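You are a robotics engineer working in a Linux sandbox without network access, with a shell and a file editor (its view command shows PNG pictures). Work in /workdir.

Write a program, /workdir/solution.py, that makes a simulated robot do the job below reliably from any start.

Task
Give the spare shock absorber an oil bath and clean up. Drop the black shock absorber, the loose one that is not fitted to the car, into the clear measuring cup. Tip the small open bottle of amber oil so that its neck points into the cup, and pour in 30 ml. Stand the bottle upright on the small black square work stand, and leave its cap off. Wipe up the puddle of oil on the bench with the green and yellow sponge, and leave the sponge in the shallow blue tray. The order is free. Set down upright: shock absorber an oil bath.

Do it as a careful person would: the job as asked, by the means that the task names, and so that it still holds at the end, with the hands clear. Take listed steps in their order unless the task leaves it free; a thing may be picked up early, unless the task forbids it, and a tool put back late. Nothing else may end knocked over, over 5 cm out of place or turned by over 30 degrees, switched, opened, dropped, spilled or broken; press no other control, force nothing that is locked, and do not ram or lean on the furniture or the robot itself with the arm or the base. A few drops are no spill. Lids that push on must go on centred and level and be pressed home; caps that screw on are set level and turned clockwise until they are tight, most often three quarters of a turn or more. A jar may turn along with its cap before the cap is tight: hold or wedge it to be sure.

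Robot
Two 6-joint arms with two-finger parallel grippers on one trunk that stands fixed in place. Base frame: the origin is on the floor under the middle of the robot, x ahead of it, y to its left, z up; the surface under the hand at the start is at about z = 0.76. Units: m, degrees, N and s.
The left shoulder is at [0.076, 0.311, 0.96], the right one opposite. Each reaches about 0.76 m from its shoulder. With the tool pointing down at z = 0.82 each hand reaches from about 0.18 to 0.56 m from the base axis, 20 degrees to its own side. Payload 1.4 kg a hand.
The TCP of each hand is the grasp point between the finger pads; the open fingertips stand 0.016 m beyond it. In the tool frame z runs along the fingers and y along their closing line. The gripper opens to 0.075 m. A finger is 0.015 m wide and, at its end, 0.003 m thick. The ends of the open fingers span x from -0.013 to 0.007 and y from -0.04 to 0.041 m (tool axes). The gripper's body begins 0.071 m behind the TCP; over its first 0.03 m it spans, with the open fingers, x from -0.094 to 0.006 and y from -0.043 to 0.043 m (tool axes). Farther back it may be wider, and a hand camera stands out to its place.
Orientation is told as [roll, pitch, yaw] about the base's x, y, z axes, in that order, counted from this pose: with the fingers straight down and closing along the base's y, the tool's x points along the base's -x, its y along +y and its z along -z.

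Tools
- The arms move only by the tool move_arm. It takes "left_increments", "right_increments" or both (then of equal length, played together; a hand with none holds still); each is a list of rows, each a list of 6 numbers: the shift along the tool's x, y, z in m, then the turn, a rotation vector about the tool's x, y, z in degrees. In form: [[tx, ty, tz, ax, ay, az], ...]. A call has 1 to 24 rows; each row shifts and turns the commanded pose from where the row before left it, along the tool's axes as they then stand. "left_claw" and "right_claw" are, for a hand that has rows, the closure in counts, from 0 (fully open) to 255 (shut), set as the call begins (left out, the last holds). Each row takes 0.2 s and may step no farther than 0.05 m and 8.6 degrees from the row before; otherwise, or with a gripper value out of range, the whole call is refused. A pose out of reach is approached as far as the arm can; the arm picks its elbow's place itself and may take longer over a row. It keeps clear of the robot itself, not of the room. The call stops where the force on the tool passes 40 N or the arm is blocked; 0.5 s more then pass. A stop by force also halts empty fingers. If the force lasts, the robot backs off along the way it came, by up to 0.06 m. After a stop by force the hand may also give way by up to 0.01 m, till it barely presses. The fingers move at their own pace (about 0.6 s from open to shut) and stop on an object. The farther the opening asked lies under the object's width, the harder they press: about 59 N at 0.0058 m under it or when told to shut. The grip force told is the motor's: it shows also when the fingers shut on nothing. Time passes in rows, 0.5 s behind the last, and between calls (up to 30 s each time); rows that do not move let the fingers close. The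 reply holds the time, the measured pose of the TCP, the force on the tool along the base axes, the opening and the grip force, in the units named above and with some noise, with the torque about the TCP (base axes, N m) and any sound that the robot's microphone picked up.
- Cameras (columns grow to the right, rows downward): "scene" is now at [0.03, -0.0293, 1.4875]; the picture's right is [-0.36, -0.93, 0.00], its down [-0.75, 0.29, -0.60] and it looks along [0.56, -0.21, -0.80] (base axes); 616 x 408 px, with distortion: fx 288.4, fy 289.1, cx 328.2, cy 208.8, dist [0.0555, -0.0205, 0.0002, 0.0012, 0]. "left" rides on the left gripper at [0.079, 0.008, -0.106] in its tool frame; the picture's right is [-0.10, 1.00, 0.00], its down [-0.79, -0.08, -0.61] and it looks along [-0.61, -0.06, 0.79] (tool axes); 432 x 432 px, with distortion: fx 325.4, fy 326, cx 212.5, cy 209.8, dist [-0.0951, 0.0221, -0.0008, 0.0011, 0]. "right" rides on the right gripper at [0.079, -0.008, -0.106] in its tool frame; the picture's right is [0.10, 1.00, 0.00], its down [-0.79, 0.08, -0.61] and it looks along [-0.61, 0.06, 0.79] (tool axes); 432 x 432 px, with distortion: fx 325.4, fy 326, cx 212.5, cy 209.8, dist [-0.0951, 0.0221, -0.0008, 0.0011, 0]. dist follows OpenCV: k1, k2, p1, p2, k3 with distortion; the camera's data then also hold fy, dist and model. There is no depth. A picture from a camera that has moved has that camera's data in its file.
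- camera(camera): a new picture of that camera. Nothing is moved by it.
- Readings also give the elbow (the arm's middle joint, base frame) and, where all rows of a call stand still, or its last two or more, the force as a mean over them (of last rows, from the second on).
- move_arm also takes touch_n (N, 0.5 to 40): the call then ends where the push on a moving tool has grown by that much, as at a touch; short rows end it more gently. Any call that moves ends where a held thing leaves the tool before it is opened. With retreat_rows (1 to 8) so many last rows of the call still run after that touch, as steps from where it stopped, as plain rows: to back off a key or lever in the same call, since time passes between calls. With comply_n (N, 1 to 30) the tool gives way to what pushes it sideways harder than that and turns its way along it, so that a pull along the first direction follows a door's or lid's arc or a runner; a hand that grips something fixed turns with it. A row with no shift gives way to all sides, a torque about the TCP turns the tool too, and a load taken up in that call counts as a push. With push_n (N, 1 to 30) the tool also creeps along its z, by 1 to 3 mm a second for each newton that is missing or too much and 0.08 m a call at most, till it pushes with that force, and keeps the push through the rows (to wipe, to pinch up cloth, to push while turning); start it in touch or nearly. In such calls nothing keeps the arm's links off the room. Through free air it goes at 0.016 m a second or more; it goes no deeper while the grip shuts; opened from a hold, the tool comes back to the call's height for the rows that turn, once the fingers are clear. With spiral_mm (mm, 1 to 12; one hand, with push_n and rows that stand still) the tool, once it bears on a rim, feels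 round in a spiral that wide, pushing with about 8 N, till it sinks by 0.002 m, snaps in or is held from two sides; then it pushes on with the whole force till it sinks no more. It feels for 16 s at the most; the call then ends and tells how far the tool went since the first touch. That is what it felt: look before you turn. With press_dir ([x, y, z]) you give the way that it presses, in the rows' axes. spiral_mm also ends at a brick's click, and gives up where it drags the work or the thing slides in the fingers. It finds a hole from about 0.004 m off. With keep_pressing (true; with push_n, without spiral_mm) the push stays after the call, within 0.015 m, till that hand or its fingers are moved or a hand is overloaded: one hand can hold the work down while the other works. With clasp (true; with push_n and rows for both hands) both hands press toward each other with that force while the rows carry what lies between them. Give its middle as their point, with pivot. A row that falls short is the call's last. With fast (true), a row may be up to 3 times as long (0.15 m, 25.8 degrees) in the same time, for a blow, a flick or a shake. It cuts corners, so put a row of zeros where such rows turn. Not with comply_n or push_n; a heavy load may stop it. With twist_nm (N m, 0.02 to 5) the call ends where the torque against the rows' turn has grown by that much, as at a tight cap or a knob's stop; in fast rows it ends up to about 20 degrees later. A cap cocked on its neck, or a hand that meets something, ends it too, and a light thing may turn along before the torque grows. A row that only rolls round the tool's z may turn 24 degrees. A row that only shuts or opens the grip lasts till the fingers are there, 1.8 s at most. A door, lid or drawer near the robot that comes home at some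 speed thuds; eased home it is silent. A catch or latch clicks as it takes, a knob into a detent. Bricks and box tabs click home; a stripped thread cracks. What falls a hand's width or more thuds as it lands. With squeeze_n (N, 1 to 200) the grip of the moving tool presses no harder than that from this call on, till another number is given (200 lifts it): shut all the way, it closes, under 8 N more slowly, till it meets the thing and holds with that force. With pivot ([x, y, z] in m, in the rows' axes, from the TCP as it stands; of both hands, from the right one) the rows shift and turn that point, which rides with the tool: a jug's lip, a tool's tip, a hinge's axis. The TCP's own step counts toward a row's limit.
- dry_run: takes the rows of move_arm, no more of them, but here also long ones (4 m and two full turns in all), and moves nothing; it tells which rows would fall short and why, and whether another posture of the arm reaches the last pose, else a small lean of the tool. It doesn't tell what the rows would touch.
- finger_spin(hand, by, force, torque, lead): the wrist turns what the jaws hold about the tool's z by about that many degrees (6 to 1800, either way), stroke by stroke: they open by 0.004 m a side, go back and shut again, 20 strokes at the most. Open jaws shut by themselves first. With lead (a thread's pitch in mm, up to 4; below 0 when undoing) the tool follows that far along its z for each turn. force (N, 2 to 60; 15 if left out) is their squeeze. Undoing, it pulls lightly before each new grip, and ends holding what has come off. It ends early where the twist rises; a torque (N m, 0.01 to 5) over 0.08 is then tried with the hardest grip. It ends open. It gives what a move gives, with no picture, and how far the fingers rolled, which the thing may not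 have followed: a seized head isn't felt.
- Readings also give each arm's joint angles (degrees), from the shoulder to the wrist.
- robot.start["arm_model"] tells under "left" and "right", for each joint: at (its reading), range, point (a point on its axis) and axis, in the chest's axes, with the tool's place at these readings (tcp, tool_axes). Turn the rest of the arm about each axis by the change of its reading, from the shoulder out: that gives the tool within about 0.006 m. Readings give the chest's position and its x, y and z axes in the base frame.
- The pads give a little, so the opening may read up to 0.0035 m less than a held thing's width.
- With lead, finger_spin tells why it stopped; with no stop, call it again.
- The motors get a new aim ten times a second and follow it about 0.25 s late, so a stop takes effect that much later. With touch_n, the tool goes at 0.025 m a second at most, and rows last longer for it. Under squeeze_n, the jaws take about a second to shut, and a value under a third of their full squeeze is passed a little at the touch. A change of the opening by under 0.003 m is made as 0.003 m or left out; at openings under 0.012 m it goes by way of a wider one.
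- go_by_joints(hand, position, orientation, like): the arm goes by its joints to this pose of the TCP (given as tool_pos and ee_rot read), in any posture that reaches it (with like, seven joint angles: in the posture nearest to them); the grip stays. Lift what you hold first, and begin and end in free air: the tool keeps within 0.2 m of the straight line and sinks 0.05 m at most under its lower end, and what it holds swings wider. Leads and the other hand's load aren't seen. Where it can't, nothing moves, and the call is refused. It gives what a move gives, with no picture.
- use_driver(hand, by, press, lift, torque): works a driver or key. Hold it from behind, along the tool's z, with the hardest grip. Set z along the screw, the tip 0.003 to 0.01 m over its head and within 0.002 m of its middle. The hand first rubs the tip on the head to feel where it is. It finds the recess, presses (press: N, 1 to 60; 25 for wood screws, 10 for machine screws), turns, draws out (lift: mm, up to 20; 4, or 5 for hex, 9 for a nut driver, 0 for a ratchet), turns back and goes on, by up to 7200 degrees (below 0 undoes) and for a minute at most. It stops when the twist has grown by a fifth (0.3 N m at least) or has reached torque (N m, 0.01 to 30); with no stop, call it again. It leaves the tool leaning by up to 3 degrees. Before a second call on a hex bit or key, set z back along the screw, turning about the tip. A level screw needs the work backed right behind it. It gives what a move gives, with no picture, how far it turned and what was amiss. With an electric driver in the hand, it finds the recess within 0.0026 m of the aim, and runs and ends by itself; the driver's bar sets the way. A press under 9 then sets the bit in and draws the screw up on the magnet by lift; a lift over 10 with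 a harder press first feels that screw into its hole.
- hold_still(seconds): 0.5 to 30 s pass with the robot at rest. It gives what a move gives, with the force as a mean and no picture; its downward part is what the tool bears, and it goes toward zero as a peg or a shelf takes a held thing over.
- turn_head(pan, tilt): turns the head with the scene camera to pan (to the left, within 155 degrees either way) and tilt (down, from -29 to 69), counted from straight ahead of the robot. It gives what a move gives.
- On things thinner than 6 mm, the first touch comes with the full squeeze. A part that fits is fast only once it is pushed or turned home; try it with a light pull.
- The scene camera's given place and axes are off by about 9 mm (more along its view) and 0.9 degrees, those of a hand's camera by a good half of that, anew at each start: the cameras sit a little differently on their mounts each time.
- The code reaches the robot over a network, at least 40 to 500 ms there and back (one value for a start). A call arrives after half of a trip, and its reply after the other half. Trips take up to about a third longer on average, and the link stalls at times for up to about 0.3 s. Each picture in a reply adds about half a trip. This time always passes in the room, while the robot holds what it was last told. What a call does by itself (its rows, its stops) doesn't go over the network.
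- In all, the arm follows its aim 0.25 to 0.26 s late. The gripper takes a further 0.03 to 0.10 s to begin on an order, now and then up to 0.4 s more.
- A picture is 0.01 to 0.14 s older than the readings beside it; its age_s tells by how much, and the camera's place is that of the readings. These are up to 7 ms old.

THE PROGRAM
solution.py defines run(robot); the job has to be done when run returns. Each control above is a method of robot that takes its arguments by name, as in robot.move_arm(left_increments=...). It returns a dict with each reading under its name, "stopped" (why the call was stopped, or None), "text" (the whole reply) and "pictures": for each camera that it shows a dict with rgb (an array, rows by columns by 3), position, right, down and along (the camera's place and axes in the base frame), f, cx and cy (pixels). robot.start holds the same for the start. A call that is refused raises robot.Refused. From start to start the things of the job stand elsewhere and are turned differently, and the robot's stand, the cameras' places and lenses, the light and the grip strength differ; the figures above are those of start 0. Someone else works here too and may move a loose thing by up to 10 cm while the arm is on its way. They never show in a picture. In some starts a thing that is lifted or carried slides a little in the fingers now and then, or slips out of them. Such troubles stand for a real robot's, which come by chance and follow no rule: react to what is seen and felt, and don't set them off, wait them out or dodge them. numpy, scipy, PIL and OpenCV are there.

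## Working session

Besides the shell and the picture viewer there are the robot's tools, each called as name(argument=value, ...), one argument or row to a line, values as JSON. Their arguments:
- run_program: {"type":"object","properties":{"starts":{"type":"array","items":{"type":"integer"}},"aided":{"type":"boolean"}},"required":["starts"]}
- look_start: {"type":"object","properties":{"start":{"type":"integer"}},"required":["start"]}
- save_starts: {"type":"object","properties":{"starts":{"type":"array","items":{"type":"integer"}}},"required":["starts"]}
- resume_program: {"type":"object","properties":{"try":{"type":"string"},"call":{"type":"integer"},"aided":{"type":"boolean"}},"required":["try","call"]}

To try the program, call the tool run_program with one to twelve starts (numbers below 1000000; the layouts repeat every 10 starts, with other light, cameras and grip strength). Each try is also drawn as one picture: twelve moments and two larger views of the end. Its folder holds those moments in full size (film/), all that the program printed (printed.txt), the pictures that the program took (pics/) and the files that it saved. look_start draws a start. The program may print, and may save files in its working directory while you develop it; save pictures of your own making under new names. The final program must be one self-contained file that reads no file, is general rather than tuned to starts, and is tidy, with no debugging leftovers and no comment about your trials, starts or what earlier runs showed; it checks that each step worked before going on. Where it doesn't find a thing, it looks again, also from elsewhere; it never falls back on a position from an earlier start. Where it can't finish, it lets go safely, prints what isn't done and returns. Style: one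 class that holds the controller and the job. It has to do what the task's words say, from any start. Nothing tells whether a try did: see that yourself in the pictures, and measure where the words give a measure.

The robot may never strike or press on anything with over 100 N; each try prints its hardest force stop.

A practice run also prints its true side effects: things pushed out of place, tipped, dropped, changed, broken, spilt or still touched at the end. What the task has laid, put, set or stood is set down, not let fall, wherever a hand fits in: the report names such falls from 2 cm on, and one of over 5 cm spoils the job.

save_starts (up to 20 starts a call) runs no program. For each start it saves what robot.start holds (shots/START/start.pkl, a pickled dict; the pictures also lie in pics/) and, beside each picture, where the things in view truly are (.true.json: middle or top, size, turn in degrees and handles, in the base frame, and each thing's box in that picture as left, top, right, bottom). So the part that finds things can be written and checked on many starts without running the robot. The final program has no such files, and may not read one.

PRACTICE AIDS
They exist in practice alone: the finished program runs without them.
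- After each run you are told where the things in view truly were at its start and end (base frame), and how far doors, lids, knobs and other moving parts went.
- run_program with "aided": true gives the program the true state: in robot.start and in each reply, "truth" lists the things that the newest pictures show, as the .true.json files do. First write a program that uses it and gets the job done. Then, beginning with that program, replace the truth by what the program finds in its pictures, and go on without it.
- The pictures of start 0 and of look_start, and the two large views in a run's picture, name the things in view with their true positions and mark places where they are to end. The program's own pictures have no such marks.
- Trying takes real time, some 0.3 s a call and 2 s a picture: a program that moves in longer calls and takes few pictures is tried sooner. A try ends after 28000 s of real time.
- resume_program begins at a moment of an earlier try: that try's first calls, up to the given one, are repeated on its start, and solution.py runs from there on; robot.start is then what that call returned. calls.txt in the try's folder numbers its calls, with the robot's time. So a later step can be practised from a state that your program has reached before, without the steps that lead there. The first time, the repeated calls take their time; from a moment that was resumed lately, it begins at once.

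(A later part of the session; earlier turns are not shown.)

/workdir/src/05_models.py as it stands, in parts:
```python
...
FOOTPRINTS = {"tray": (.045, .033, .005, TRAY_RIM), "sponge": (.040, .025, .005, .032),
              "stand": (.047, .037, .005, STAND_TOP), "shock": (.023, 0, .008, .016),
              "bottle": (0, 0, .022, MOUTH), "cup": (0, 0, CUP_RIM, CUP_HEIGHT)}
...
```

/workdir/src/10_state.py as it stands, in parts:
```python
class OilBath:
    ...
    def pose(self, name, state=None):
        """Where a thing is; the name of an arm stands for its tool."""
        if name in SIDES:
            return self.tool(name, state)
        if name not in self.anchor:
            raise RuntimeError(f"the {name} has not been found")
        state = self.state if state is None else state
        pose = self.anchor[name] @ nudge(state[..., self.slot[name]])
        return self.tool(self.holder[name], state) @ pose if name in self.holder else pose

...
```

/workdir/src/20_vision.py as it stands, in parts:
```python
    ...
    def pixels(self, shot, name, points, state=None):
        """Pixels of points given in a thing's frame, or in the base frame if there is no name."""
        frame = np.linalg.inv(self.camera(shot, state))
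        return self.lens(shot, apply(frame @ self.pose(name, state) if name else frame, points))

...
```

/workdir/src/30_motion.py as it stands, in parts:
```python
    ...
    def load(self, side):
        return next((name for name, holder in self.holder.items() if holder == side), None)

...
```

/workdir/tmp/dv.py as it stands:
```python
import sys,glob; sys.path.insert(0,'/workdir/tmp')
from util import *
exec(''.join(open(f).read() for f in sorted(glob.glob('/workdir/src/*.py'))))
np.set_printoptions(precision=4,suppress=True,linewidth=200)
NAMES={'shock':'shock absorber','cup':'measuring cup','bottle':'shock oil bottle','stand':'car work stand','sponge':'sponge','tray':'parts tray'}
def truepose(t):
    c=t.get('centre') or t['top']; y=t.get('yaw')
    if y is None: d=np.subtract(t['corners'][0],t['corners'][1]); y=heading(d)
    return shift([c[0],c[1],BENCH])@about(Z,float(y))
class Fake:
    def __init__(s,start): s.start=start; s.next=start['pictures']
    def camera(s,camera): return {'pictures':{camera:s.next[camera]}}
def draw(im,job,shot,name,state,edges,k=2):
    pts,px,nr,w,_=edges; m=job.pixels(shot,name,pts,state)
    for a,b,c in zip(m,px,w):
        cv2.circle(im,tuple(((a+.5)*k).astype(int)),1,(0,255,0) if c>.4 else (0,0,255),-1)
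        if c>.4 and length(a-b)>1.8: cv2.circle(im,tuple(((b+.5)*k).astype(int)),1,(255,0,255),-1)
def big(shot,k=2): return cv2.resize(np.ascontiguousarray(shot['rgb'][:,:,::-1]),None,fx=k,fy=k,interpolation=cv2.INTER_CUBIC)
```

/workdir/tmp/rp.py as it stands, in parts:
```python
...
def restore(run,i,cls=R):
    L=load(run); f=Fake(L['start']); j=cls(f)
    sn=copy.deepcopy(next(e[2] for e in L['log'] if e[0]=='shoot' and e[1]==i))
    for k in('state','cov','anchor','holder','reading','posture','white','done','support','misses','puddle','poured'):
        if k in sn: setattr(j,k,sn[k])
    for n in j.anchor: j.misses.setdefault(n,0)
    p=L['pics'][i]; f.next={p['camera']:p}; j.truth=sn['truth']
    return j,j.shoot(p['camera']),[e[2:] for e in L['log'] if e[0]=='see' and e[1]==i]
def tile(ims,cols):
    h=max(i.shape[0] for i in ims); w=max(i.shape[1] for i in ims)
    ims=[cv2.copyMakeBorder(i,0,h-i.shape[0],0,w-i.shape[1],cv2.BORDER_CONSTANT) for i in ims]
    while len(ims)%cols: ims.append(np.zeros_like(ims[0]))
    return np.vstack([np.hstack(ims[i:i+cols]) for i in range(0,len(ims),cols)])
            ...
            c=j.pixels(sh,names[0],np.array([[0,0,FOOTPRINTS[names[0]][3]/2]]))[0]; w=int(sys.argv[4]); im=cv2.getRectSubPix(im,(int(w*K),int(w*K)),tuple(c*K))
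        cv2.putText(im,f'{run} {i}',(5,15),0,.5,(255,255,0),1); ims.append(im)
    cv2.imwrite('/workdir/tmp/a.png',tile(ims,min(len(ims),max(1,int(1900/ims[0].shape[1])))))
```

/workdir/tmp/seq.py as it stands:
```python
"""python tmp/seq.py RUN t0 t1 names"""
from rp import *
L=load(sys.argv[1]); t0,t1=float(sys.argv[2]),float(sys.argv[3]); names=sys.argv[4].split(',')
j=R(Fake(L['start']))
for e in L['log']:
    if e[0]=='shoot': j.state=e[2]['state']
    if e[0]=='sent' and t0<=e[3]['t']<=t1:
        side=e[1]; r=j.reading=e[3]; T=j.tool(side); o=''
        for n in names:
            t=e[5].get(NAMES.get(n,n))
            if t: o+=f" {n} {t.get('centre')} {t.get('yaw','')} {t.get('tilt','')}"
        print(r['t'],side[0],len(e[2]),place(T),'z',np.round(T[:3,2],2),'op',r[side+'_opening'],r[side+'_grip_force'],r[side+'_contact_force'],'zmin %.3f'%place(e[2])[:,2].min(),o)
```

```bash
cd /workdir && for i in 1 2 3 4 6 7 8 9; do echo "--- $i"; grep -E "^==|TROUBLE|STOPPED|lying|patch|bathed" runs/016_start3$i/out.txt | grep -v -E "regroup|park|put_back|STOPPED.*left the tool" | sed -e 's/RuntimeError//; s/  */ /g' | cut -c1-90 | awk '{printf "%s | ", $0} END {print ""}' | cut -c1-1700; done; python - <<'EOF'
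import pickle,glob,collections
for f in sorted(glob.glob('/workdir/runs/016*/log.pkl')):
    L=pickle.load(open(f,'rb'))
    for e in L['log']:
        if e[0]=='sent':
            for k,v in e[3].items():
                if not k.startswith(('left_','right_','chest','head')) and 'allow a turn' not in k and k not in('t','stopped'): print(f[-10:-8],e[3]['t'],e[1],k,v)
EOF
```

```text
--- 1
 patch 261 [0.4838 0.0757 0.76 ] 0.0 | == calibrate 5.6 | == wipe 29.6 |  TROUBLE ('the right arm was stopped: stopped in row 1 (right hand): the held thing left t |  patch 260 [0.4804 0.0951 0.76 ] 0.0 | == wipe 49.3 |  TROUBLE ('the right arm was stopped: stopped in row 1 (right hand): the held thing left t |  patch 266 [0.4802 0.0954 0.76 ] 0.0 | == wipe 69.1 |  TROUBLE ('the right arm was stopped: stopped in row 1 (right hand): the held thing left t |  patch 265 [0.4803 0.0958 0.76 ] 0.0 | == wipe 89.0 | == stow_sponge 112.3 |  TROUBLE ('the sponge has been moved') | == stow_sponge 141.2 |  TROUBLE ('the right arm was stopped: stopped in row 1 (right hand): the held thing left t | == stow_sponge 161.0 |  lying 0.0151 0.0284 [0.0102 0.003 0.0217] |  TROUBLE ('the sponge does not lie flat in the tray') |  patch 14 [0.4725 0.1255 0.76 ] 0.0 | == wipe 212.5 | == stow_sponge 238.9 |  TROUBLE ('the sponge has been moved') | == stow_sponge 277.0 |  TROUBLE ('the sponge has been moved') | == stow_sponge 326.9 |  TROUBLE ('the right arm was stopped: stopped in row 1 (right hand): the held thing left t | == pour 356.7 | == stand_bottle 415.1 | == bathe_shock 453.0 |  STOPPED stopped in row 6 (left hand): the force on the tool passed its limit at 40 N (the |  TROUBLE ('the left arm was stopped: stopped in row 6 (left hand): the force on the tool p | == bathe_shock 478.4 |  TROUBLE ('the fingers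 missed the shock') | == bathe_shock 513.3 |  bathed 0.1784 | 
--- 2
 patch 284 [0.5071 0.048 0.76 ] 0.0 | == calibrate 8.5 | == wipe 32.7 | == stow_sponge 53.3 |  lying 0.0054 0.0143 [0.0033 0.0069 0.0099] | == pour 77.7 | == stand_bottle 142.4 | == bathe_shock 168.1 |  bathed 0.1573 | 
--- 3
 patch 295 [0.4323 0.0463 0.76 ] 0.0 | == calibrate 8.4 | == wipe 31.4 | == stow_sponge 52.3 |  lying 0.0063 0.0163 [-0.002 0.005 0.0113] |  TROUBLE ('the sponge does not lie flat in the tray') | == stow_sponge 85.5 |  lying 0.0177 0.0279 [-0.005 -0.0038 0.0228] |  TROUBLE ('the sponge does not lie flat in the tray') | == stow_sponge 129.7 |  lying 0.0201 0.029 [-0.0054 0.0041 0.0246] |  TROUBLE ('the sponge does not lie flat in the tray') | == stow_sponge 171.5 |  lying 0.0179 0.028 [-0.0045 0.0045 0.023 ] |  TROUBLE ('the sponge does not lie flat in the tray') | == stow_sponge 215.7 |  lying 0.0066 0.0156 [0.0005 0.0064 0.0111] |  TROUBLE ('the sponge does not lie flat in the tray') | == stow_sponge 260.3 |  lying 0.0174 0.027 [-0.004 0.0046 0.0222] |  TROUBLE ('the sponge does not lie flat in the tray') | == pour 301.9 |  TROUBLE ('the cup is not where it was expected') | == pour 357.4 | == stand_bottle 402.6 | == bathe_shock 435.7 |  bathed 0.2067 | 
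--- 4
 patch 271 [0.5565 0.004 0.76 ] 0.0 | == calibrate 4.9 | == wipe 31.6 |  TROUBLE ('the right arm was stopped: stopped in row 1 (right hand): the held thing left t |  patch 263 [ 0.5394 -0.0055 0.76 ] 0.0 | == wipe 53.0 | == stow_sponge 78.7 |  lying 0.0062 0.014 [-0.0029 0.0072 0.0101] | == pour 108.9 | == stand_bottle 173.1 | == bathe_shock 202.8 |  TROUBLE ('the shock is not where it was expected') | == bathe_shock 219.9 |  bathed 0.1434 | 
--- 6
 patch 241 [ 0.5465 -0.0016 0.76 ] 0.0 | == calibrate 6.1 | == wipe 31.0 | == stow_sponge 57.9 |  lying 0.0113 0.0226 [-0.009 0.0034 0.0169] |  TROUBLE ('the sponge does not lie flat in the tray') | == stow_sponge 102.2 |  lying 0.0115 0.0237 [-0.0095 0.0035 0.0176] |  TROUBLE ('the sponge does not lie flat in the tray') | == stow_sponge 148.1 |  lying 0.0114 0.0246 [-0.0113 0.0023 0.018 ] |  TROUBLE ('the sponge does not lie flat in the tray') | == stow_sponge 202.4 |  lying 0.0081 0.0142 [-0.0013 0.0042 0.0112] | == pour 240.6 | == stand_bottle 310.0 |  TROUBLE ('the left arm was held back') | == bathe_shock 338.0 |  TROUBLE ('the left arm was held back') |  TROUBLE ('the left arm was held back') | == bathe_shock 340.0 |  TROUBLE ('the left arm was held back') |  TROUBLE ('the left arm was held back') | == bathe_shock 341.7 |  TROUBLE ('the left arm was held back') |  TROUBLE ('the left arm was held back') | == bathe_shock 343.7 |  TROUBLE ('the left arm was held back') |  TROUBLE ('the left arm was held back') | == bathe_shock 345.4 |  TROUBLE ('the left arm was held back') |  TROUBLE ('the left arm was held back') | == bathe_shock 347.7 |  TROUBLE ('the left arm was held back') |  TROUBLE ('the left arm was held back') |  TROUBLE ('the left arm was held back') | 
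--- 7
 patch 270 [0.4438 0.0459 0.76 ] 0.0 |  patch 274 [0.4409 0.0469 0.76 ] 0.0 | == calibrate 12.7 | == wipe 36.1 | == stow_sponge 59.5 |  lying 0.0053 0.0164 [-0.001 0.0048 0.0108] |  TROUBLE ('the sponge does not lie flat in the tray') | == stow_sponge 105.1 |  lying 0.0078 0.013 [-0.0039 0.0009 0.0104] | == pour 144.3 | == stand_bottle 200.5 | == bathe_shock 226.2 |  bathed 0.1932 | 
--- 8
 patch 297 [0.4309 0.0814 0.76 ] 0.0 | == calibrate 9.0 | == wipe 33.8 |  TROUBLE ('the right arm was stopped: stopped in row 1 (right hand): the held thing left t |  patch 290 [0.4384 0.0922 0.76 ] 0.0 | == wipe 56.3 |  TROUBLE ('the right arm was stopped: stopped in row 1 (right hand): the held thing left t |  patch 292 [0.438 0.0921 0.76 ] 0.0 | == wipe 79.8 |  TROUBLE ('the right arm was stopped: stopped in row 1 (right hand): the held thing left t |  patch 290 [0.4381 0.0921 0.76 ] 0.0 | == wipe 100.8 |  TROUBLE ('the right arm was stopped: stopped in row 1 (right hand): the held thing left t |  patch 288 [0.4378 0.0926 0.76 ] 0.0 | == wipe 122.5 | == stow_sponge 151.4 |  lying 0.0059 0.0151 [-0.0053 0.0022 0.0105] |  TROUBLE ('the sponge does not lie flat in the tray') | == stow_sponge 177.1 |  TROUBLE ('the right arm was stopped: stopped in row 1 (right hand): the held thing left t | == stow_sponge 197.5 |  lying 0.0072 0.012 [-0.0061 0.0022 0.0096] | == pour 235.1 | == stand_bottle 296.6 | == bathe_shock 324.5 |  bathed 0.1728 | 
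--- 9
 patch 269 [0.4981 0.0049 0.76 ] 0.0 | == calibrate 6.2 | == wipe 30.0 |  TROUBLE ('the right arm was stopped: stopped in row 1 (right hand): the held thing left t |  patch 262 [ 0.4905 -0.009 0.76 ] 0.0 | == wipe 51.1 |  TROUBLE ('the sponge slipped from the fingers') |  patch 261 [ 0.4907 -0.009 0.76 ] 0.0 | == wipe 71.4 |  TROUBLE ('the right arm was stopped: stopped in row 1 (right hand): the held thing left t |  patch 266 [ 0.4904 -0.009 0.76 ] 0.0 | == wipe 90.9 | == stow_sponge 116.9 |  lying 0.0062 0.0133 [-0.0077 -0.0111 0.0098] |  TROUBLE ('the sponge does not lie flat in the tray') | == stow_sponge 143.3 |  lying 0.0057 0.0156 [0.002 0.0078 0.0106] |  TROUBLE ('the sponge does not lie flat in the tray') | == stow_sponge 202.2 |  lying 0.011 0.0343 [-0.0116 0.0018 0.0226] |  TROUBLE ('the sponge does not lie flat in the tray') | == stow_sponge 257.7 |  TROUBLE ('the sponge has been moved') | == stow_sponge 293.7 |  TROUBLE ('the sponge has been moved') | == stow_sponge 349.5 |  lying 0.0126 0.0261 [-0.0026 0.008 0.0194] |  TROUBLE ('the sponge does not lie flat in the tray') | == pour 400.8 | == stand_bottle 461.7 | == bathe_shock 507.9 |  bathed 0.1221 | 
30 215.4 left stopped in row 6 (left hand) the held thing left the tool; the commanded pose is now the measured one
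31 41.2 right stopped in row 1 (right hand) the held thing left the tool; the commanded pose is now the measured one
31 60.9 right stopped in row 1 (right hand) the held thing left the tool; the commanded pose is now the measured one
31 80.9 right stopped in row 1 (right hand) the held thing left the tool; the commanded pose is now the measured one
31 152.5 right stopped in row 1 (right hand) the held thing left the tool; the commanded pose is now the measured one
31 337.7 right stopped in row 1 (right hand) the held thing left the tool; the commanded pose is now the measured one
31 460.1 left left hand out of reach, approached as far as the arm can row 6 (row 6: the arm can't take that pose from this posture; short by 0.006 m and 0.0 degrees)
31 460.1 left stops so far 1, the hardest at 40 N
31 460.1 left stopped in row 6 (left hand) the force on the tool passed its limit at 40 N (the readings are from after the stop); the commanded pose is now the measured one
31 461.1 left stops so far 1, the hardest at 40 N
31 462.9 left stops so far 1, the hardest at 40 N
31 466.6 left stops so far 1, the hardest at 40 N
31 474.8 left stops so far 1, the hardest at 40 N
31 478.4 left stops so far 1, the hardest at 40 N
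31 481.9 left stops so far 1, the hardest at 40 N
31 483.2 left stops so far 1, the hardest at 40 N
31 485.8 left stops so far 1, the hardest at 40 N
31 488.6 left stops so far 1, the hardest at 40 N
31 489.6 left stops so far 1, the hardest at 40 N
31 490.6 left stops so far 1, the hardest at 40 N
31 491.6 left stops so far 1, the hardest at 40 N
31 494.6 left stops so far 1, the hardest at 40 N
31 495.8 left stops so far 1, the hardest at 40 N
31 497.8 left stops so far 1, the hardest at 40 N
31 501.4 left stops so far 1, the hardest at 40 N
31 509.7 left stops so far 1, the hardest at 40 N
31 513.3 left stops so far 1, the hardest at 40 N
31 516.8 left stops so far 1, the hardest at 40 N
31 518.1 left stops so far 1, the hardest at 40 N
31 520.7 left stops so far 1, the hardest at 40 N
31 523.2 left stops so far 1, the hardest at 40 N
31 524.2 left stops so far 1, the hardest at 40 N
31 525.2 left stops so far 1, the hardest at 40 N
31 526.2 left stops so far 1, the hardest at 40 N
31 529.2 left stops so far 1, the hardest at 40 N
31 531.0 left stops so far 1, the hardest at 40 N
31 536.1 left stops so far 1, the hardest at 40 N
31 538.2 left stops so far 1, the hardest at 40 N
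31 539.2 left stops so far 1, the hardest at 40 N
31 540.2 left stops so far 1, the hardest at 40 N
31 541.2 left stops so far 1, the hardest at 40 N
31 544.3 left stops so far 1, the hardest at 40 N
31 545.3 left stops so far 1, the hardest at 40 N
31 547.1 left stops so far 1, the hardest at 40 N
31 548.3 left stops so far 1, the hardest at 40 N
31 552.3 left stops so far 1, the hardest at 40 N
31 555.8 left stops so far 1, the hardest at 40 N
31 564.1 left stops so far 1, the hardest at 40 N
31 567.7 left stops so far 1, the hardest at 40 N
34 44.3 right stopped in row 1 (right hand) the held thing left the tool; the commanded pose is now the measured one
35 48.3 right stopped in row 1 (right hand) the held thing left the tool; the commanded pose is now the measured one
35 70.4 right stopped in row 1 (right hand) the held thing left the tool; the commanded pose is now the measured one
35 93.0 right stopped in row 1 (right hand) the held thing left the tool; the commanded pose is now the measured one
35 193.0 left left hand out of reach, approached as far as the arm can row 4 (row 4: the arm would meet the other arm; short by 0.009 m and 6.0 degrees)
35 195.2 left left hand out of reach, approached as far as the arm can row 1 (row 1: the arm would meet the other arm; short by 0.005 m and 6.0 degrees)
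35 197.4 left left hand out of reach, approached as far as the arm can row 1 (row 1: the arm would meet the other arm; short by 0.002 m and 8.0 degrees)
35 199.5 left left hand out of reach, approached as far as the arm can row 1 (row 1: the arm would meet the other arm; short by 0.004 m and 6.0 degrees)
35 201.7 left left hand out of reach, approached as far as the arm can row 1 (row 1: the arm would meet the other arm; short by 0.007 m and 1.0 degrees)
35 204.0 left left hand out of reach, approached as far as the arm can row 2 (row 2: the arm would meet the other arm; short by 0.013 m and 4.0 degrees)
35 206.5 left left hand out of reach, approached as far as the arm can row 2 (row 2: the arm would meet the other arm; short by 0.011 m and 4.0 degrees)
35 209.5 left left hand out of reach, approached as far as the arm can row 5 (row 5: the arm would meet the other arm; short by 0.005 m and 2.0 degrees)
35 212.5 left left hand out of reach, approached as far as the arm can row 5 (row 5: the arm would meet the other arm; short by 0.004 m and 1.0 degrees)
35 215.5 left left hand out of reach, approached as far as the arm can row 5 (row 5: the arm can't take that pose from this posture; short by 0.008 m and 6.0 degrees)
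35 217.1 left left hand out of reach, approached as far as the arm can row 1 (row 1: the arm can't take that pose from this posture; short by 0.009 m and 8.0 degrees)
35 227.4 left left hand out of reach, approached as far as the arm can row 1 (row 1: the arm can't take that pose from this posture; short by 0.002 m and 7.0 degrees)
35 232.9 left left hand out of reach, approached as far as the arm can row 4 (row 4: the arm can't take that pose from this posture; short by 0.005 m and 2.0 degrees)
35 234.4 left left hand out of reach, approached as far as the arm can row 3 (row 3: joint 5 at its end (1 is at the shoulder); short by 0.003 m and 6.0 degrees)
35 239.6 left left hand out of reach, approached as far as the arm can row 4 (row 4: joint 5 at its end (1 is at the shoulder); short by 0.007 m and 2.0 degrees)
35 242.5 left left hand out of reach, approached as far as the arm can row 1 (row 1: joint 5 at its end (1 is at the shoulder); short by 0.008 m and 7.0 degrees)
35 247.9 left left hand out of reach, approached as far as the arm can row 4 (row 4: the arm is stretched; short by 0.014 m and 3.0 degrees)
35 250.2 left left hand out of reach, approached as far as the arm can row 1 (row 1: the arm is stretched; short by 0.004 m and 2.0 degrees)
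35 255.5 left left hand out of reach, approached as far as the arm can row 3 (row 3: the arm is stretched; short by 0.024 m and 5.0 degrees)
35 257.8 left left hand out of reach, approached as far as the arm can row 1 (row 1: the arm is stretched; short by 0.006 m and 3.0 degrees)
35 261.9 left left hand out of reach, approached as far as the arm can row 2 (row 2: the arm is stretched; short by 0.033 m and 7.0 degrees)
35 264.7 left left hand out of reach, approached as far as the arm can row 2 (row 2: the arm is stretched; short by 0.01 m and 4.0 degrees)
35 267.9 left left hand out of reach, approached as far as the arm can row 2 (row 2: the arm is stretched; short by 0.031 m and 6.0 degrees)
35 268.9 left left hand out of reach, approached as far as the arm can row 1 (row 1: the arm is stretched; short by 0.045 m and 8.0 degrees)
35 271.4 left left hand out of reach, approached as far as the arm can row 1 (row 1: the arm is stretched; short by 0.008 m and 1.0 degrees)
35 272.4 left left hand out of reach, approached as far as the arm can row 1 (row 1: the arm is stretched; short by 0.044 m and 8.0 degrees)
35 274.9 left left hand out of reach, approached as far as the arm can row 1 (row 1: the arm is stretched; short by 0.006 m and 1.0 degrees)
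35 275.9 left left hand out of reach, approached as far as the arm can row 1 (row 1: the arm is stretched; short by 0.044 m and 8.0 degrees)
35 278.6 left left hand out of reach, approached as far as the arm can row 1 (row 1: the arm is stretched; short by 0.009 m and 2.0 degrees)
35 279.6 left left hand out of reach, approached as far as the arm can row 1 (row 1: the arm is stretched; short by 0.044 m and 8.0 degrees)
35 282.3 left left hand out of reach, approached as far as the arm can row 2 (row 2: the arm is stretched; short by 0.042 m and 8.0 degrees)
35 283.3 left left hand out of reach, approached as far as the arm can row 1 (row 1: the arm is stretched; short by 0.037 m and 8.0 degrees)
35 286.4 left left hand out of reach, approached as far as the arm can row 2 (row 2: the arm is stretched; short by 0.029 m and 5.0 degrees)
35 287.4 left left hand out of reach, approached as far as the arm can row 1 (row 1: the arm is stretched; short by 0.045 m and 8.0 degrees)
35 289.9 left left hand out of reach, approached as far as the arm can row 1 (row 1: the arm is stretched; short by 0.007 m and 1.0 degrees)
35 292.3 left left hand out of reach, approached as far as the arm can row 1 (row 1: the arm is stretched; short by 0.035 m and 4.0 degrees)
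35 295.3 left left hand out of reach, approached as far as the arm can row 2 (row 2: the arm is stretched; short by 0.032 m and 5.0 degrees)
35 297.5 left left hand out of reach, approached as far as the arm can row 1 (row 1: the arm is stretched; short by 0.04 m and 4.0 degrees)
35 300.4 left left hand out of reach, approached as far as the arm can row 2 (row 2: the arm is stretched; short by 0.03 m and 5.0 degrees)
35 302.7 left left hand out of reach, approached as far as the arm can row 1 (row 1: the arm is stretched; short by 0.038 m and 4.0 degrees)
35 305.6 left left hand out of reach, approached as far as the arm can row 2 (row 2: the arm is stretched; short by 0.032 m and 5.0 degrees)
35 307.9 left left hand out of reach, approached as far as the arm can row 1 (row 1: the arm is stretched; short by 0.04 m and 4.0 degrees)
35 310.8 left left hand out of reach, approached as far as the arm can row 2 (row 2: the arm is stretched; short by 0.028 m and 5.0 degrees)
35 313.2 left left hand out of reach, approached as far as the arm can row 1 (row 1: the arm is stretched; short by 0.038 m and 4.0 degrees)
35 316.6 left left hand out of reach, approached as far as the arm can row 2 (row 2: the arm is stretched; short by 0.006 m and 1.0 degrees)
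35 319.0 left left hand out of reach, approached as far as the arm can row 1 (row 1: the arm is stretched; short by 0.037 m and 4.0 degrees)
35 322.5 left left hand out of reach, approached as far as the arm can row 3 (row 3: the arm is stretched; short by 0.033 m and 5.0 degrees)
35 324.6 left left hand out of reach, approached as far as the arm can row 1 (row 1: the arm is stretched; short by 0.043 m and 5.0 degrees)
35 327.2 left stops so far 1
35 327.2 left stopped in row 5 (left hand) the arm was blocked (hand on something outside); the commanded pose is now the measured one
36 270.1 right the right forearm leant on something, up to 19 N 
36 309.2 right right hand out of reach, approached as far as the arm can row 23 (row 23: joint 4 at its end (1 is at the shoulder); short by 0.013 m and 1.0 degrees)
36 338.0 left left hand out of reach, approached as far as the arm can row 18 (row 18: joint 4 at its end (1 is at the shoulder); short by 0.009 m and 1.0 degrees)
36 339.1 left left hand out of reach, approached as far as the arm can row 2 (row 2: joint 4 at its end (1 is at the shoulder); short by 0.036 m and 4.0 degrees)
36 340.0 left left hand out of reach, approached as far as the arm can row 1 (row 1: joint 4 at its end (1 is at the shoulder); short by 0.037 m and 1.0 degrees)
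36 340.9 left left hand out of reach, approached as far as the arm can row 1 (row 1: joint 4 at its end (1 is at the shoulder); short by 0.025 m and 2.0 degrees)
36 341.7 left left hand out of reach, approached as far as the arm can row 1 (row 1: joint 4 at its end (1 is at the shoulder); short by 0.038 m and 1.0 degrees)
36 342.9 left left hand out of reach, approached as far as the arm can row 2 (row 2: joint 4 at its end (1 is at the shoulder); short by 0.042 m and 5.0 degrees)
36 343.7 left left hand out of reach, approached as far as the arm can row 1 (row 1: joint 4 at its end (1 is at the shoulder); short by 0.036 m and 1.0 degrees)
36 344.6 left left hand out of reach, approached as far as the arm can row 1 (row 1: joint 4 at its end (1 is at the shoulder); short by 0.024 m and 3.0 degrees)
36 345.4 left left hand out of reach, approached as far as the arm can row 1 (row 1: joint 4 at its end (1 is at the shoulder); short by 0.037 m and 2.0 degrees)
36 346.6 left left hand out of reach, approached as far as the arm can row 1 (row 1: joint 4 at its end (1 is at the shoulder); short by 0.022 m and 3.0 degrees)
36 347.7 left left hand out of reach, approached as far as the arm can row 1 (row 1: joint 4 at its end (1 is at the shoulder); short by 0.038 m and 2.0 degrees)
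36 348.9 left left hand out of reach, approached as far as the arm can row 2 (row 2: joint 4 at its end (1 is at the shoulder); short by 0.048 m and 6.0 degrees)
36 349.7 left left hand out of reach, approached as far as the arm can row 1 (row 1: joint 4 at its end (1 is at the shoulder); short by 0.037 m and 3.0 degrees)
36 350.7 left left hand out of reach, approached as far as the arm can row 2 (row 2: joint 4 at its end (1 is at the shoulder); short by 0.022 m and 4.0 degrees)
38 47.2 right stopped in row 1 (right hand) the held thing left the tool; the commanded pose is now the measured one
38 70.5 right stopped in row 1 (right hand) the held thing left the tool; the commanded pose is now the measured one
38 91.7 right stopped in row 1 (right hand) the held thing left the tool; the commanded pose is now the measured one
38 113.3 right stopped in row 1 (right hand) the held thing left the tool; the commanded pose is now the measured one
38 187.8 right stopped in row 1 (right hand) the held thing left the tool; the commanded pose is now the measured one
39 42.8 right stopped in row 1 (right hand) the held thing left the tool; the commanded pose is now the measured one
39 63.1 right stopped in row 2 (right hand) the held thing left the tool; the commanded pose is now the measured one
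39 82.6 right stopped in row 1 (right hand) the held thing left the tool; the commanded pose is now the measured one
```

```bash
cd /workdir/tmp && python seq.py 016_start31 34 100 sponge | awk '$2=="r"' | cut -c1-200 | grep -v "^.* r 2[0-9] " ; python seq.py 016_start39 36 100 sponge | awk '$2=="r" && $3<8' | cut -c1-200; grep -h grasping ../runs/016_start3*/out.txt | grep sponge | cut -c1-140 | head -40
```

```text
35.2 r 8 [ 0.3962 -0.0763  0.8281] z [ 0.47  0.17 -0.87] op 0.075 0.0 [-3.1, -0.5, 0.4] zmin 0.833  sponge [0.434, -0.069, 0.776]  
37.6 r 7 [ 0.4253 -0.0666  0.7879] z [ 0.47  0.17 -0.87] op 0.075 0.0 [-4.2, -2.4, 3.0] zmin 0.790  sponge [0.434, -0.069, 0.776]  
38.6 r 2 [ 0.4231 -0.0671  0.7862] z [ 0.48  0.16 -0.86] op 0.075 0.1 [2.9, 2.3, -1.9] zmin 0.796  sponge [0.434, -0.069, 0.776]  
39.6 r 2 [ 0.4227 -0.0677  0.7894] z [ 0.47  0.17 -0.86] op 0.075 0.0 [2.2, 1.5, -1.8] zmin 0.797  sponge [0.434, -0.069, 0.776]  
41.2 r 1 [ 0.4233 -0.0679  0.7907] z [ 0.48  0.17 -0.86] op 0.0391 5.3 [-0.1, 0.1, 1.0] zmin 0.797  sponge [0.435, -0.071, 0.777]  
42.2 r 1 [ 0.4232 -0.0677  0.7908] z [ 0.48  0.17 -0.86] op 0.075 0.0 [-0.3, 0.9, -0.3] zmin 0.793  sponge [0.435, -0.07, 0.776]  
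44.0 r 6 [ 0.4249 -0.068   0.8525] z [ 0.47  0.17 -0.86] op 0.075 0.1 [0.6, 0.0, -3.5] zmin 0.811  sponge [0.435, -0.07, 0.776]  
48.2 r 18 [ 0.2498 -0.5005  1.0331] z [ 0.   -0.01 -1.  ] op 0.075 0.1 [0.0, -0.1, -2.6] zmin 0.870  sponge [0.435, -0.07, 0.776]  
53.7 r 17 [ 0.3701 -0.0868  0.8813] z [ 0.46  0.16 -0.87] op 0.075 0.0 [0.8, -0.4, 0.6] zmin 0.881  sponge [0.435, -0.07, 0.776]  
56.4 r 8 [ 0.3998 -0.0746  0.8313] z [ 0.47  0.17 -0.87] op 0.075 0.1 [-3.0, -2.6, 1.0] zmin 0.833  sponge [0.435, -0.07, 0.776]  
59.1 r 7 [ 0.4227 -0.0683  0.7891] z [ 0.47  0.17 -0.87] op 0.075 0.0 [-3.1, -2.0, 0.7] zmin 0.790  sponge [0.435, -0.07, 0.776]  
60.9 r 1 [ 0.4265 -0.0655  0.7917] z [ 0.49  0.18 -0.86] op 0.0391 6.2 [0.2, -0.1, 0.8] zmin 0.790  sponge [0.436, -0.07, 0.777]  
61.9 r 1 [ 0.4264 -0.0653  0.7916] z [ 0.49  0.18 -0.86] op 0.075 0.1 [-0.4, 0.6, 0.5] zmin 0.795  sponge [0.437, -0.07, 0.776]  
63.7 r 6 [ 0.4263 -0.0667  0.8509] z [ 0.48  0.18 -0.86] op 0.075 0.1 [-0.5, 0.4, -1.7] zmin 0.812  sponge [0.437, -0.07, 0.776]  
68.0 r 18 [ 0.252  -0.5047  1.0345] z [ 0.01 -0.01 -1.  ] op 0.075 0.0 [-1.3, 1.7, -3.5] zmin 0.868  sponge [0.437, -0.07, 0.776]  
73.5 r 17 [ 0.3658 -0.0889  0.8752] z [ 0.45  0.16 -0.88] op 0.075 0.1 [1.7, 2.3, 1.1] zmin 0.878  sponge [0.437, -0.07, 0.776]  
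76.1 r 8 [ 0.3986 -0.0751  0.8298] z [ 0.47  0.16 -0.87] op 0.075 0.0 [-3.1, -1.9, 0.2] zmin 0.833  sponge [0.437, -0.07, 0.776]  
78.5 r 7 [ 0.4235 -0.0666  0.7872] z [ 0.47  0.17 -0.87] op 0.075 0.0 [-3.0, -2.5, 1.6] zmin 0.790  sponge [0.437, -0.07, 0.776]  
80.9 r 1 [ 0.4263 -0.0642  0.7894] z [ 0.48  0.18 -0.86] op 0.0391 6.6 [0.3, 0.0, 0.6] zmin 0.790  sponge [0.439, -0.068, 0.777]  
81.9 r 1 [ 0.4262 -0.064   0.7894] z [ 0.48  0.18 -0.86] op 0.075 0.1 [0.0, 0.1, -0.2] zmin 0.793  sponge [0.439, -0.068, 0.776]  
83.7 r 6 [ 0.4264 -0.0633  0.8495] z [ 0.47  0.18 -0.86] op 0.075 0.0 [0.9, 0.6, -2.2] zmin 0.810  sponge [0.439, -0.068, 0.776]  
87.9 r 18 [ 0.2522 -0.504   1.031 ] z [ 0.01 -0.01 -1.  ] op 0.075 0.0 [0.4, 0.8, -1.6] zmin 0.868  sponge [0.439, -0.068, 0.776]  
93.4 r 17 [ 0.3694 -0.0857  0.8782] z [ 0.46  0.16 -0.88] op 0.075 0.1 [2.0, 1.2, -0.2] zmin 0.881  sponge [0.439, -0.068, 0.776]  
96.1 r 8 [ 0.4027 -0.0739  0.8309] z [ 0.47  0.17 -0.86] op 0.075 0.0 [-2.2, -1.1, 1.2] zmin 0.833  sponge [0.439, -0.068, 0.776]  
98.5 r 7 [ 0.4228 -0.0682  0.7864] z [ 0.47  0.17 -0.87] op 0.075 0.1 [-4.0, -1.5, 1.6] zmin 0.789  sponge [0.439, -0.068, 0.776]  
99.5 r 2 [ 0.4246 -0.0662  0.7886] z [ 0.47  0.17 -0.87] op 0.075 0.0 [0.4, 1.4, -0.3] zmin 0.796  sponge [0.439, -0.068, 0.776]  
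40.7 r 7 [ 0.4298 -0.1708  0.7879] z [-0.1   0.33 -0.94] op 0.0749 0.0 [-2.7, -1.0, 1.2] zmin 0.787  sponge [0.426, -0.165, 0.776]  
41.7 r 2 [ 0.4312 -0.171   0.7879] z [-0.09  0.33 -0.94] op 0.0749 0.1 [3.9, 0.4, -1.1] zmin 0.795  sponge [0.426, -0.165, 0.776]  
42.8 r 1 [ 0.431  -0.1704  0.7902] z [-0.09  0.33 -0.94] op 0.0397 7.2 [-0.4, -0.4, -0.1] zmin 0.795  sponge [0.426, -0.165, 0.777]  
43.8 r 1 [ 0.431  -0.1707  0.7901] z [-0.09  0.33 -0.94] op 0.0746 0.0 [1.4, -0.8, -0.4] zmin 0.792  sponge [0.426, -0.165, 0.776]  
45.6 r 6 [ 0.432  -0.1706  0.8502] z [-0.09  0.33 -0.94] op 0.0746 0.0 [-0.1, -0.6, -1.7] zmin 0.809  sponge [0.426, -0.165, 0.776]  
60.8 r 7 [ 0.4316 -0.1705  0.7878] z [-0.1   0.33 -0.94] op 0.0746 0.2 [-1.3, -1.6, 0.8] zmin 0.787  sponge [0.426, -0.165, 0.776]  
61.8 r 1 [ 0.4317 -0.1704  0.7879] z [-0.1   0.33 -0.94] op 0.0374 6.8 [0.2, -0.9, 3.2] zmin 0.787  sponge [0.426, -0.165, 0.776]  
63.1 r 6 [ 0.43   -0.1715  0.794 ] z [-0.11  0.32 -0.94] op 0.039 5.3 [0.3, 0.1, 0.2] zmin 0.804  sponge [0.424, -0.166, 0.779]  
64.1 r 1 [ 0.4299 -0.1716  0.7941] z [-0.11  0.32 -0.94] op 0.0749 0.0 [-0.6, -1.8, -0.4] zmin 0.797  sponge [0.424, -0.166, 0.776]  
65.9 r 6 [ 0.4299 -0.1723  0.8548] z [-0.11  0.32 -0.94] op 0.0749 0.0 [-0.1, -0.2, -2.2] zmin 0.814  sponge [0.424, -0.166, 0.776]  
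81.0 r 7 [ 0.4294 -0.172   0.7877] z [-0.1   0.33 -0.94] op 0.0749 0.1 [0.9, -0.4, 1.5] zmin 0.786  sponge [0.424, -0.166, 0.776]  
82.6 r 1 [ 0.4301 -0.1723  0.7892] z [-0.09  0.33 -0.94] op 0.0397 6.2 [0.3, 0.5, 0.6] zmin 0.786  sponge [0.424, -0.166, 0.777]  
83.6 r 1 [ 0.4302 -0.1725  0.789 ] z [-0.09  0.33 -0.94] op 0.0746 0.0 [1.4, 1.0, 0.4] zmin 0.792  sponge [0.424, -0.166, 0.776]  
85.4 r 6 [ 0.4304 -0.1728  0.8475] z [-0.1   0.33 -0.94] op 0.0746 0.0 [-0.2, -0.5, -1.5] zmin 0.809  sponge [0.424, -0.166, 0.776]  
  grasping sponge e(8 -0 0) [0.422, -0.133, 0.776] None tool [ 0.4263 -0.1324  0.7891] open 0.0749 [-3.3, -1.9, 1.2]
  grasping sponge e(8 -3 4) [0.562, -0.191, 0.787] None tool [ 0.5709 -0.2005  0.806 ] open 0.0749 [7.0, 1.3, -0.7]
  grasping sponge e(8 -2 4) [0.562, -0.195, 0.787] None tool [ 0.569  -0.2056  0.8028] open 0.0746 [-0.4, 0.1, -1.3]
  grasping sponge e(-6 5 0) [0.434, -0.069, 0.776] None tool [ 0.4221 -0.0665  0.7893] open 0.075 [2.2, 1.5, -1.8]
  grasping sponge e(-7 6 0) [0.435, -0.07, 0.776] None tool [ 0.4221 -0.0673  0.7891] open 0.075 [-3.1, -2.0, 0.7]
  grasping sponge e(-8 6 0) [0.437, -0.07, 0.776] None tool [ 0.4227 -0.066   0.7874] open 0.075 [-3.0, -2.5, 1.6]
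  grasping sponge e(-10 4 0) [0.439, -0.068, 0.776] None tool [ 0.4239 -0.0656  0.7886] open 0.075 [0.4, 1.4, -0.3]
  grasping sponge e(-12 14 7) [0.601, -0.089, 0.795] None tool [ 0.5819 -0.0724  0.8128] open 0.075 [-5.7, -3.3, 0.9]
  grasping sponge e(-13 14 8) [0.603, -0.088, 0.795] None tool [ 0.5796 -0.0724  0.8115] open 0.0747 [2.6, 2.6, 0.0]
  grasping sponge e(-8 15 7) [0.59, -0.099, 0.787] None tool [ 0.5745 -0.0787  0.805 ] open 0.0744 [4.3, 3.2, -1.5]
  grasping sponge e(-7 14 6) [0.579, -0.101, 0.787] None tool [ 0.566  -0.0792  0.8051] open 0.075 [4.3, 2.5, 0.2]
  grasping sponge e(-8 15 7) [0.575, -0.103, 0.792] None tool [ 0.5594 -0.0845  0.809 ] open 0.075 [-5.4, -3.0, 1.2]
  grasping sponge e(-6 -6 0) [0.421, -0.134, 0.776] None tool [ 0.4097 -0.141   0.7876] open 0.0749 [-5.1, -1.5, 1.8]
  grasping sponge e(-7 -2 0) [0.428, -0.181, 0.776] None tool [ 0.4165 -0.1791  0.7886] open 0.075 [-0.7, 0.2, 2.4]
  grasping sponge e(-12 -3 3) [0.552, -0.146, 0.787] None tool [ 0.5355 -0.1511  0.8033] open 0.075 [-5.9, -1.2, -0.4]
  grasping sponge e(-16 -6 9) [0.551, -0.152, 0.787] None tool [ 0.5306 -0.1596  0.8095] open 0.075 [-1.4, -0.8, 0.8]
  grasping sponge e(-13 -4 9) [0.549, -0.147, 0.787] None tool [ 0.5315 -0.1517  0.8084] open 0.0746 [5.1, 1.9, -1.7]
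  grasping sponge e(-13 -4 8) [0.549, -0.141, 0.788] None tool [ 0.5315 -0.145   0.8092] open 0.075 [5.7, 1.7, -1.2]
  grasping sponge e(-11 -3 4) [0.546, -0.136, 0.787] None tool [ 0.5315 -0.1398  0.8047] open 0.0749 [-4.6, -1.1, 0.5]
  grasping sponge e(2 4 0) [0.466, -0.14, 0.776] None tool [ 0.4692 -0.1427  0.7878] open 0.075 [0.9, -1.5, 1.4]
  grasping sponge e(1 3 0) [0.467, -0.14, 0.776] None tool [ 0.4652 -0.1426  0.789 ] open 0.0747 [-2.8, -1.7, 0.1]
  grasping sponge e(-7 -4 0) [0.547, -0.027, 0.776] None tool [ 0.5333 -0.0378  0.7874] open 0.075 [-3.3, -3.1, 1.6]
  grasping sponge e(-11 -5 0) [0.551, -0.026, 0.776] None tool [ 0.5339 -0.0373  0.7871] open 0.075 [-4.1, -3.1, 1.5]
  grasping sponge e(-15 -7 0) [0.556, -0.024, 0.776] None tool [ 0.5353 -0.0367  0.7881] open 0.075 [-4.8, -3.8, 1.0]
  grasping sponge e(-16 -8 0) [0.558, -0.023, 0.776] None tool [ 0.5351 -0.0368  0.7863] open 0.0748 [-2.7, -2.4, 1.6]
  grasping sponge e(12 6 0) [0.482, -0.202, 0.776] None tool [ 0.4876 -0.2015  0.7857] open 0.0749 [-3.2, -0.2, 1.5]
  grasping sponge e(7 6 1) [0.649, -0.196, 0.788] None tool [ 0.6488 -0.1973  0.7986] open 0.0749 [-3.5, -0.3, 2.4]
  grasping sponge e(6 5 1) [0.645, -0.195, 0.788] None tool [ 0.6425 -0.1945  0.7987] open 0.0749 [-4.6, -0.1, 1.1]
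  grasping sponge e(4 5 4) [0.642, -0.195, 0.788] None tool [ 0.6391 -0.1947  0.8025] open 0.0749 [-2.8, -0.3, 0.9]
  grasping sponge e(-5 -3 0) [0.389, -0.087, 0.776] None tool [ 0.3804 -0.0943  0.7889] open 0.0751 [-2.2, -2.4, 1.4]
  grasping sponge e(-8 -4 -0) [0.454, -0.225, 0.792] None tool [ 0.4433 -0.2346  0.803 ] open 0.0751 [0.7, 0.5, -1.8]
  grasping sponge e(1 1 0) [0.436, -0.04, 0.776] None tool [ 0.4406 -0.0435  0.7889] open 0.075 [0.8, -0.7, -1.9]
  grasping sponge e(-0 0 0) [0.437, -0.039, 0.776] None tool [ 0.4404 -0.0431  0.7895] open 0.075 [1.3, 0.3, -1.8]
  grasping sponge e(-2 1 0) [0.439, -0.039, 0.776] None tool [ 0.4383 -0.0428  0.7886] open 0.075 [0.5, -0.4, 0.9]
  grasping sponge e(-1 1 0) [0.438, -0.039, 0.776] None tool [ 0.4389 -0.0429  0.7888] open 0.075 [0.9, -0.8, 1.8]
  grasping sponge e(-1 1 0) [0.438, -0.039, 0.776] None tool [ 0.44   -0.0428  0.7889] open 0.0749 [3.2, 1.6, -1.5]
  grasping sponge e(-6 2 2) [0.518, -0.196, 0.787] None tool [ 0.5067 -0.1953  0.8012] open 0.0745 [-3.7, -0.9, 0.7]
  grasping sponge e(-8 1 3) [0.519, -0.195, 0.787] None tool [ 0.5051 -0.1958  0.8017] open 0.075 [2.3, 1.0, 1.2]
  grasping sponge e(5 -2 0) [0.426, -0.165, 0.776] None tool [ 0.432  -0.1715  0.7876] open 0.0749 [3.9, 0.4, -1.1]
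  grasping sponge e(5 -1 0) [0.426, -0.165, 0.776] None tool [ 0.4318 -0.1705  0.7878] open 0.0746 [-1.3, -1.6, 0.8]
```

```bash
cd /workdir/tmp && grep -n -B6 "lying" ../runs/016_start3{2,4,7,8}/out.txt | grep -E "#|lying|releasing" | cut -c1-150; cat > crop.py <<'EOF'
"""python crop.py RUN:i,j+.. name width zoom  (raw crops round a thing)"""
from rp import *
ims=[]; name=sys.argv[2]; w=int(sys.argv[3]); K=float(sys.argv[4])
for spec in sys.argv[1].split('+'):
    run,idx=spec.split(':')
    for i in map(int,idx.split(',')):
        j,sh,sees=restore(run,i); im=big(sh,K)
        c=j.pixels(sh,name,np.array([[0,0,FOOTPRINTS[name][3]/2]]))[0]; im=cv2.getRectSubPix(im,(int(w*K),int(w*K)),tuple(c*K))
        cv2.putText(im,f'{run} {i}',(5,15),0,.5,(255,255,0),1); ims.append(im)
cv2.imwrite('/workdir/tmp/a.png',tile(ims,min(len(ims),max(1,int(1900/ims[0].shape[1])))))
EOF
python crop.py 016_start30:5,7,10,11,12,17,18,32 tray 260 1.8
```

```text
../runs/016_start32/out.txt-70-#11 right t=59.9
../runs/016_start32/out.txt-72-  releasing sponge e(-6 -6 -5) [0.546, -0.163, 0.792] None tool [ 0.5353 -0.1628  0.8052] open 0.041 [-6.0, -1.8, 0.6]
../runs/016_start32/out.txt-73-#12 right t=70.5
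../runs/016_start32/out.txt:76:  lying 0.0054 0.0143 [0.0033 0.0069 0.0099]
../runs/016_start34/out.txt:108:  lying 0.0062 0.014 [-0.0029  0.0072  0.0101]
../runs/016_start37/out.txt-82-#13 right t=78.3
../runs/016_start37/out.txt:88:  lying 0.0053 0.0164 [-0.001   0.0048  0.0108]
../runs/016_start37/out.txt-141-#24 right t=137.1
../runs/016_start37/out.txt:147:  lying 0.0078 0.013 [-0.0039  0.0009  0.0104]
../runs/016_start38/out.txt-154-  releasing sponge e(-2 -1 -5) [0.518, -0.195, 0.79] None tool [ 0.5089 -0.1985  0.8056] open 0.0395 [-6.0, -0.7, 1.4]
../runs/016_start38/out.txt-155-#24 right t=168.5
../runs/016_start38/out.txt:159:  lying 0.0059 0.0151 [-0.0053  0.0022  0.0105]
../runs/016_start38/out.txt-218-  releasing sponge e(-2 0 -7) [0.516, -0.196, 0.793] None tool [ 0.5052 -0.201   0.8117] open 0.0394 [-4.3, -0.4, -0.1
../runs/016_start38/out.txt-219-#36 right t=228.1
../runs/016_start38/out.txt:223:  lying 0.0072 0.012 [-0.0061  0.0022  0.0096]
```

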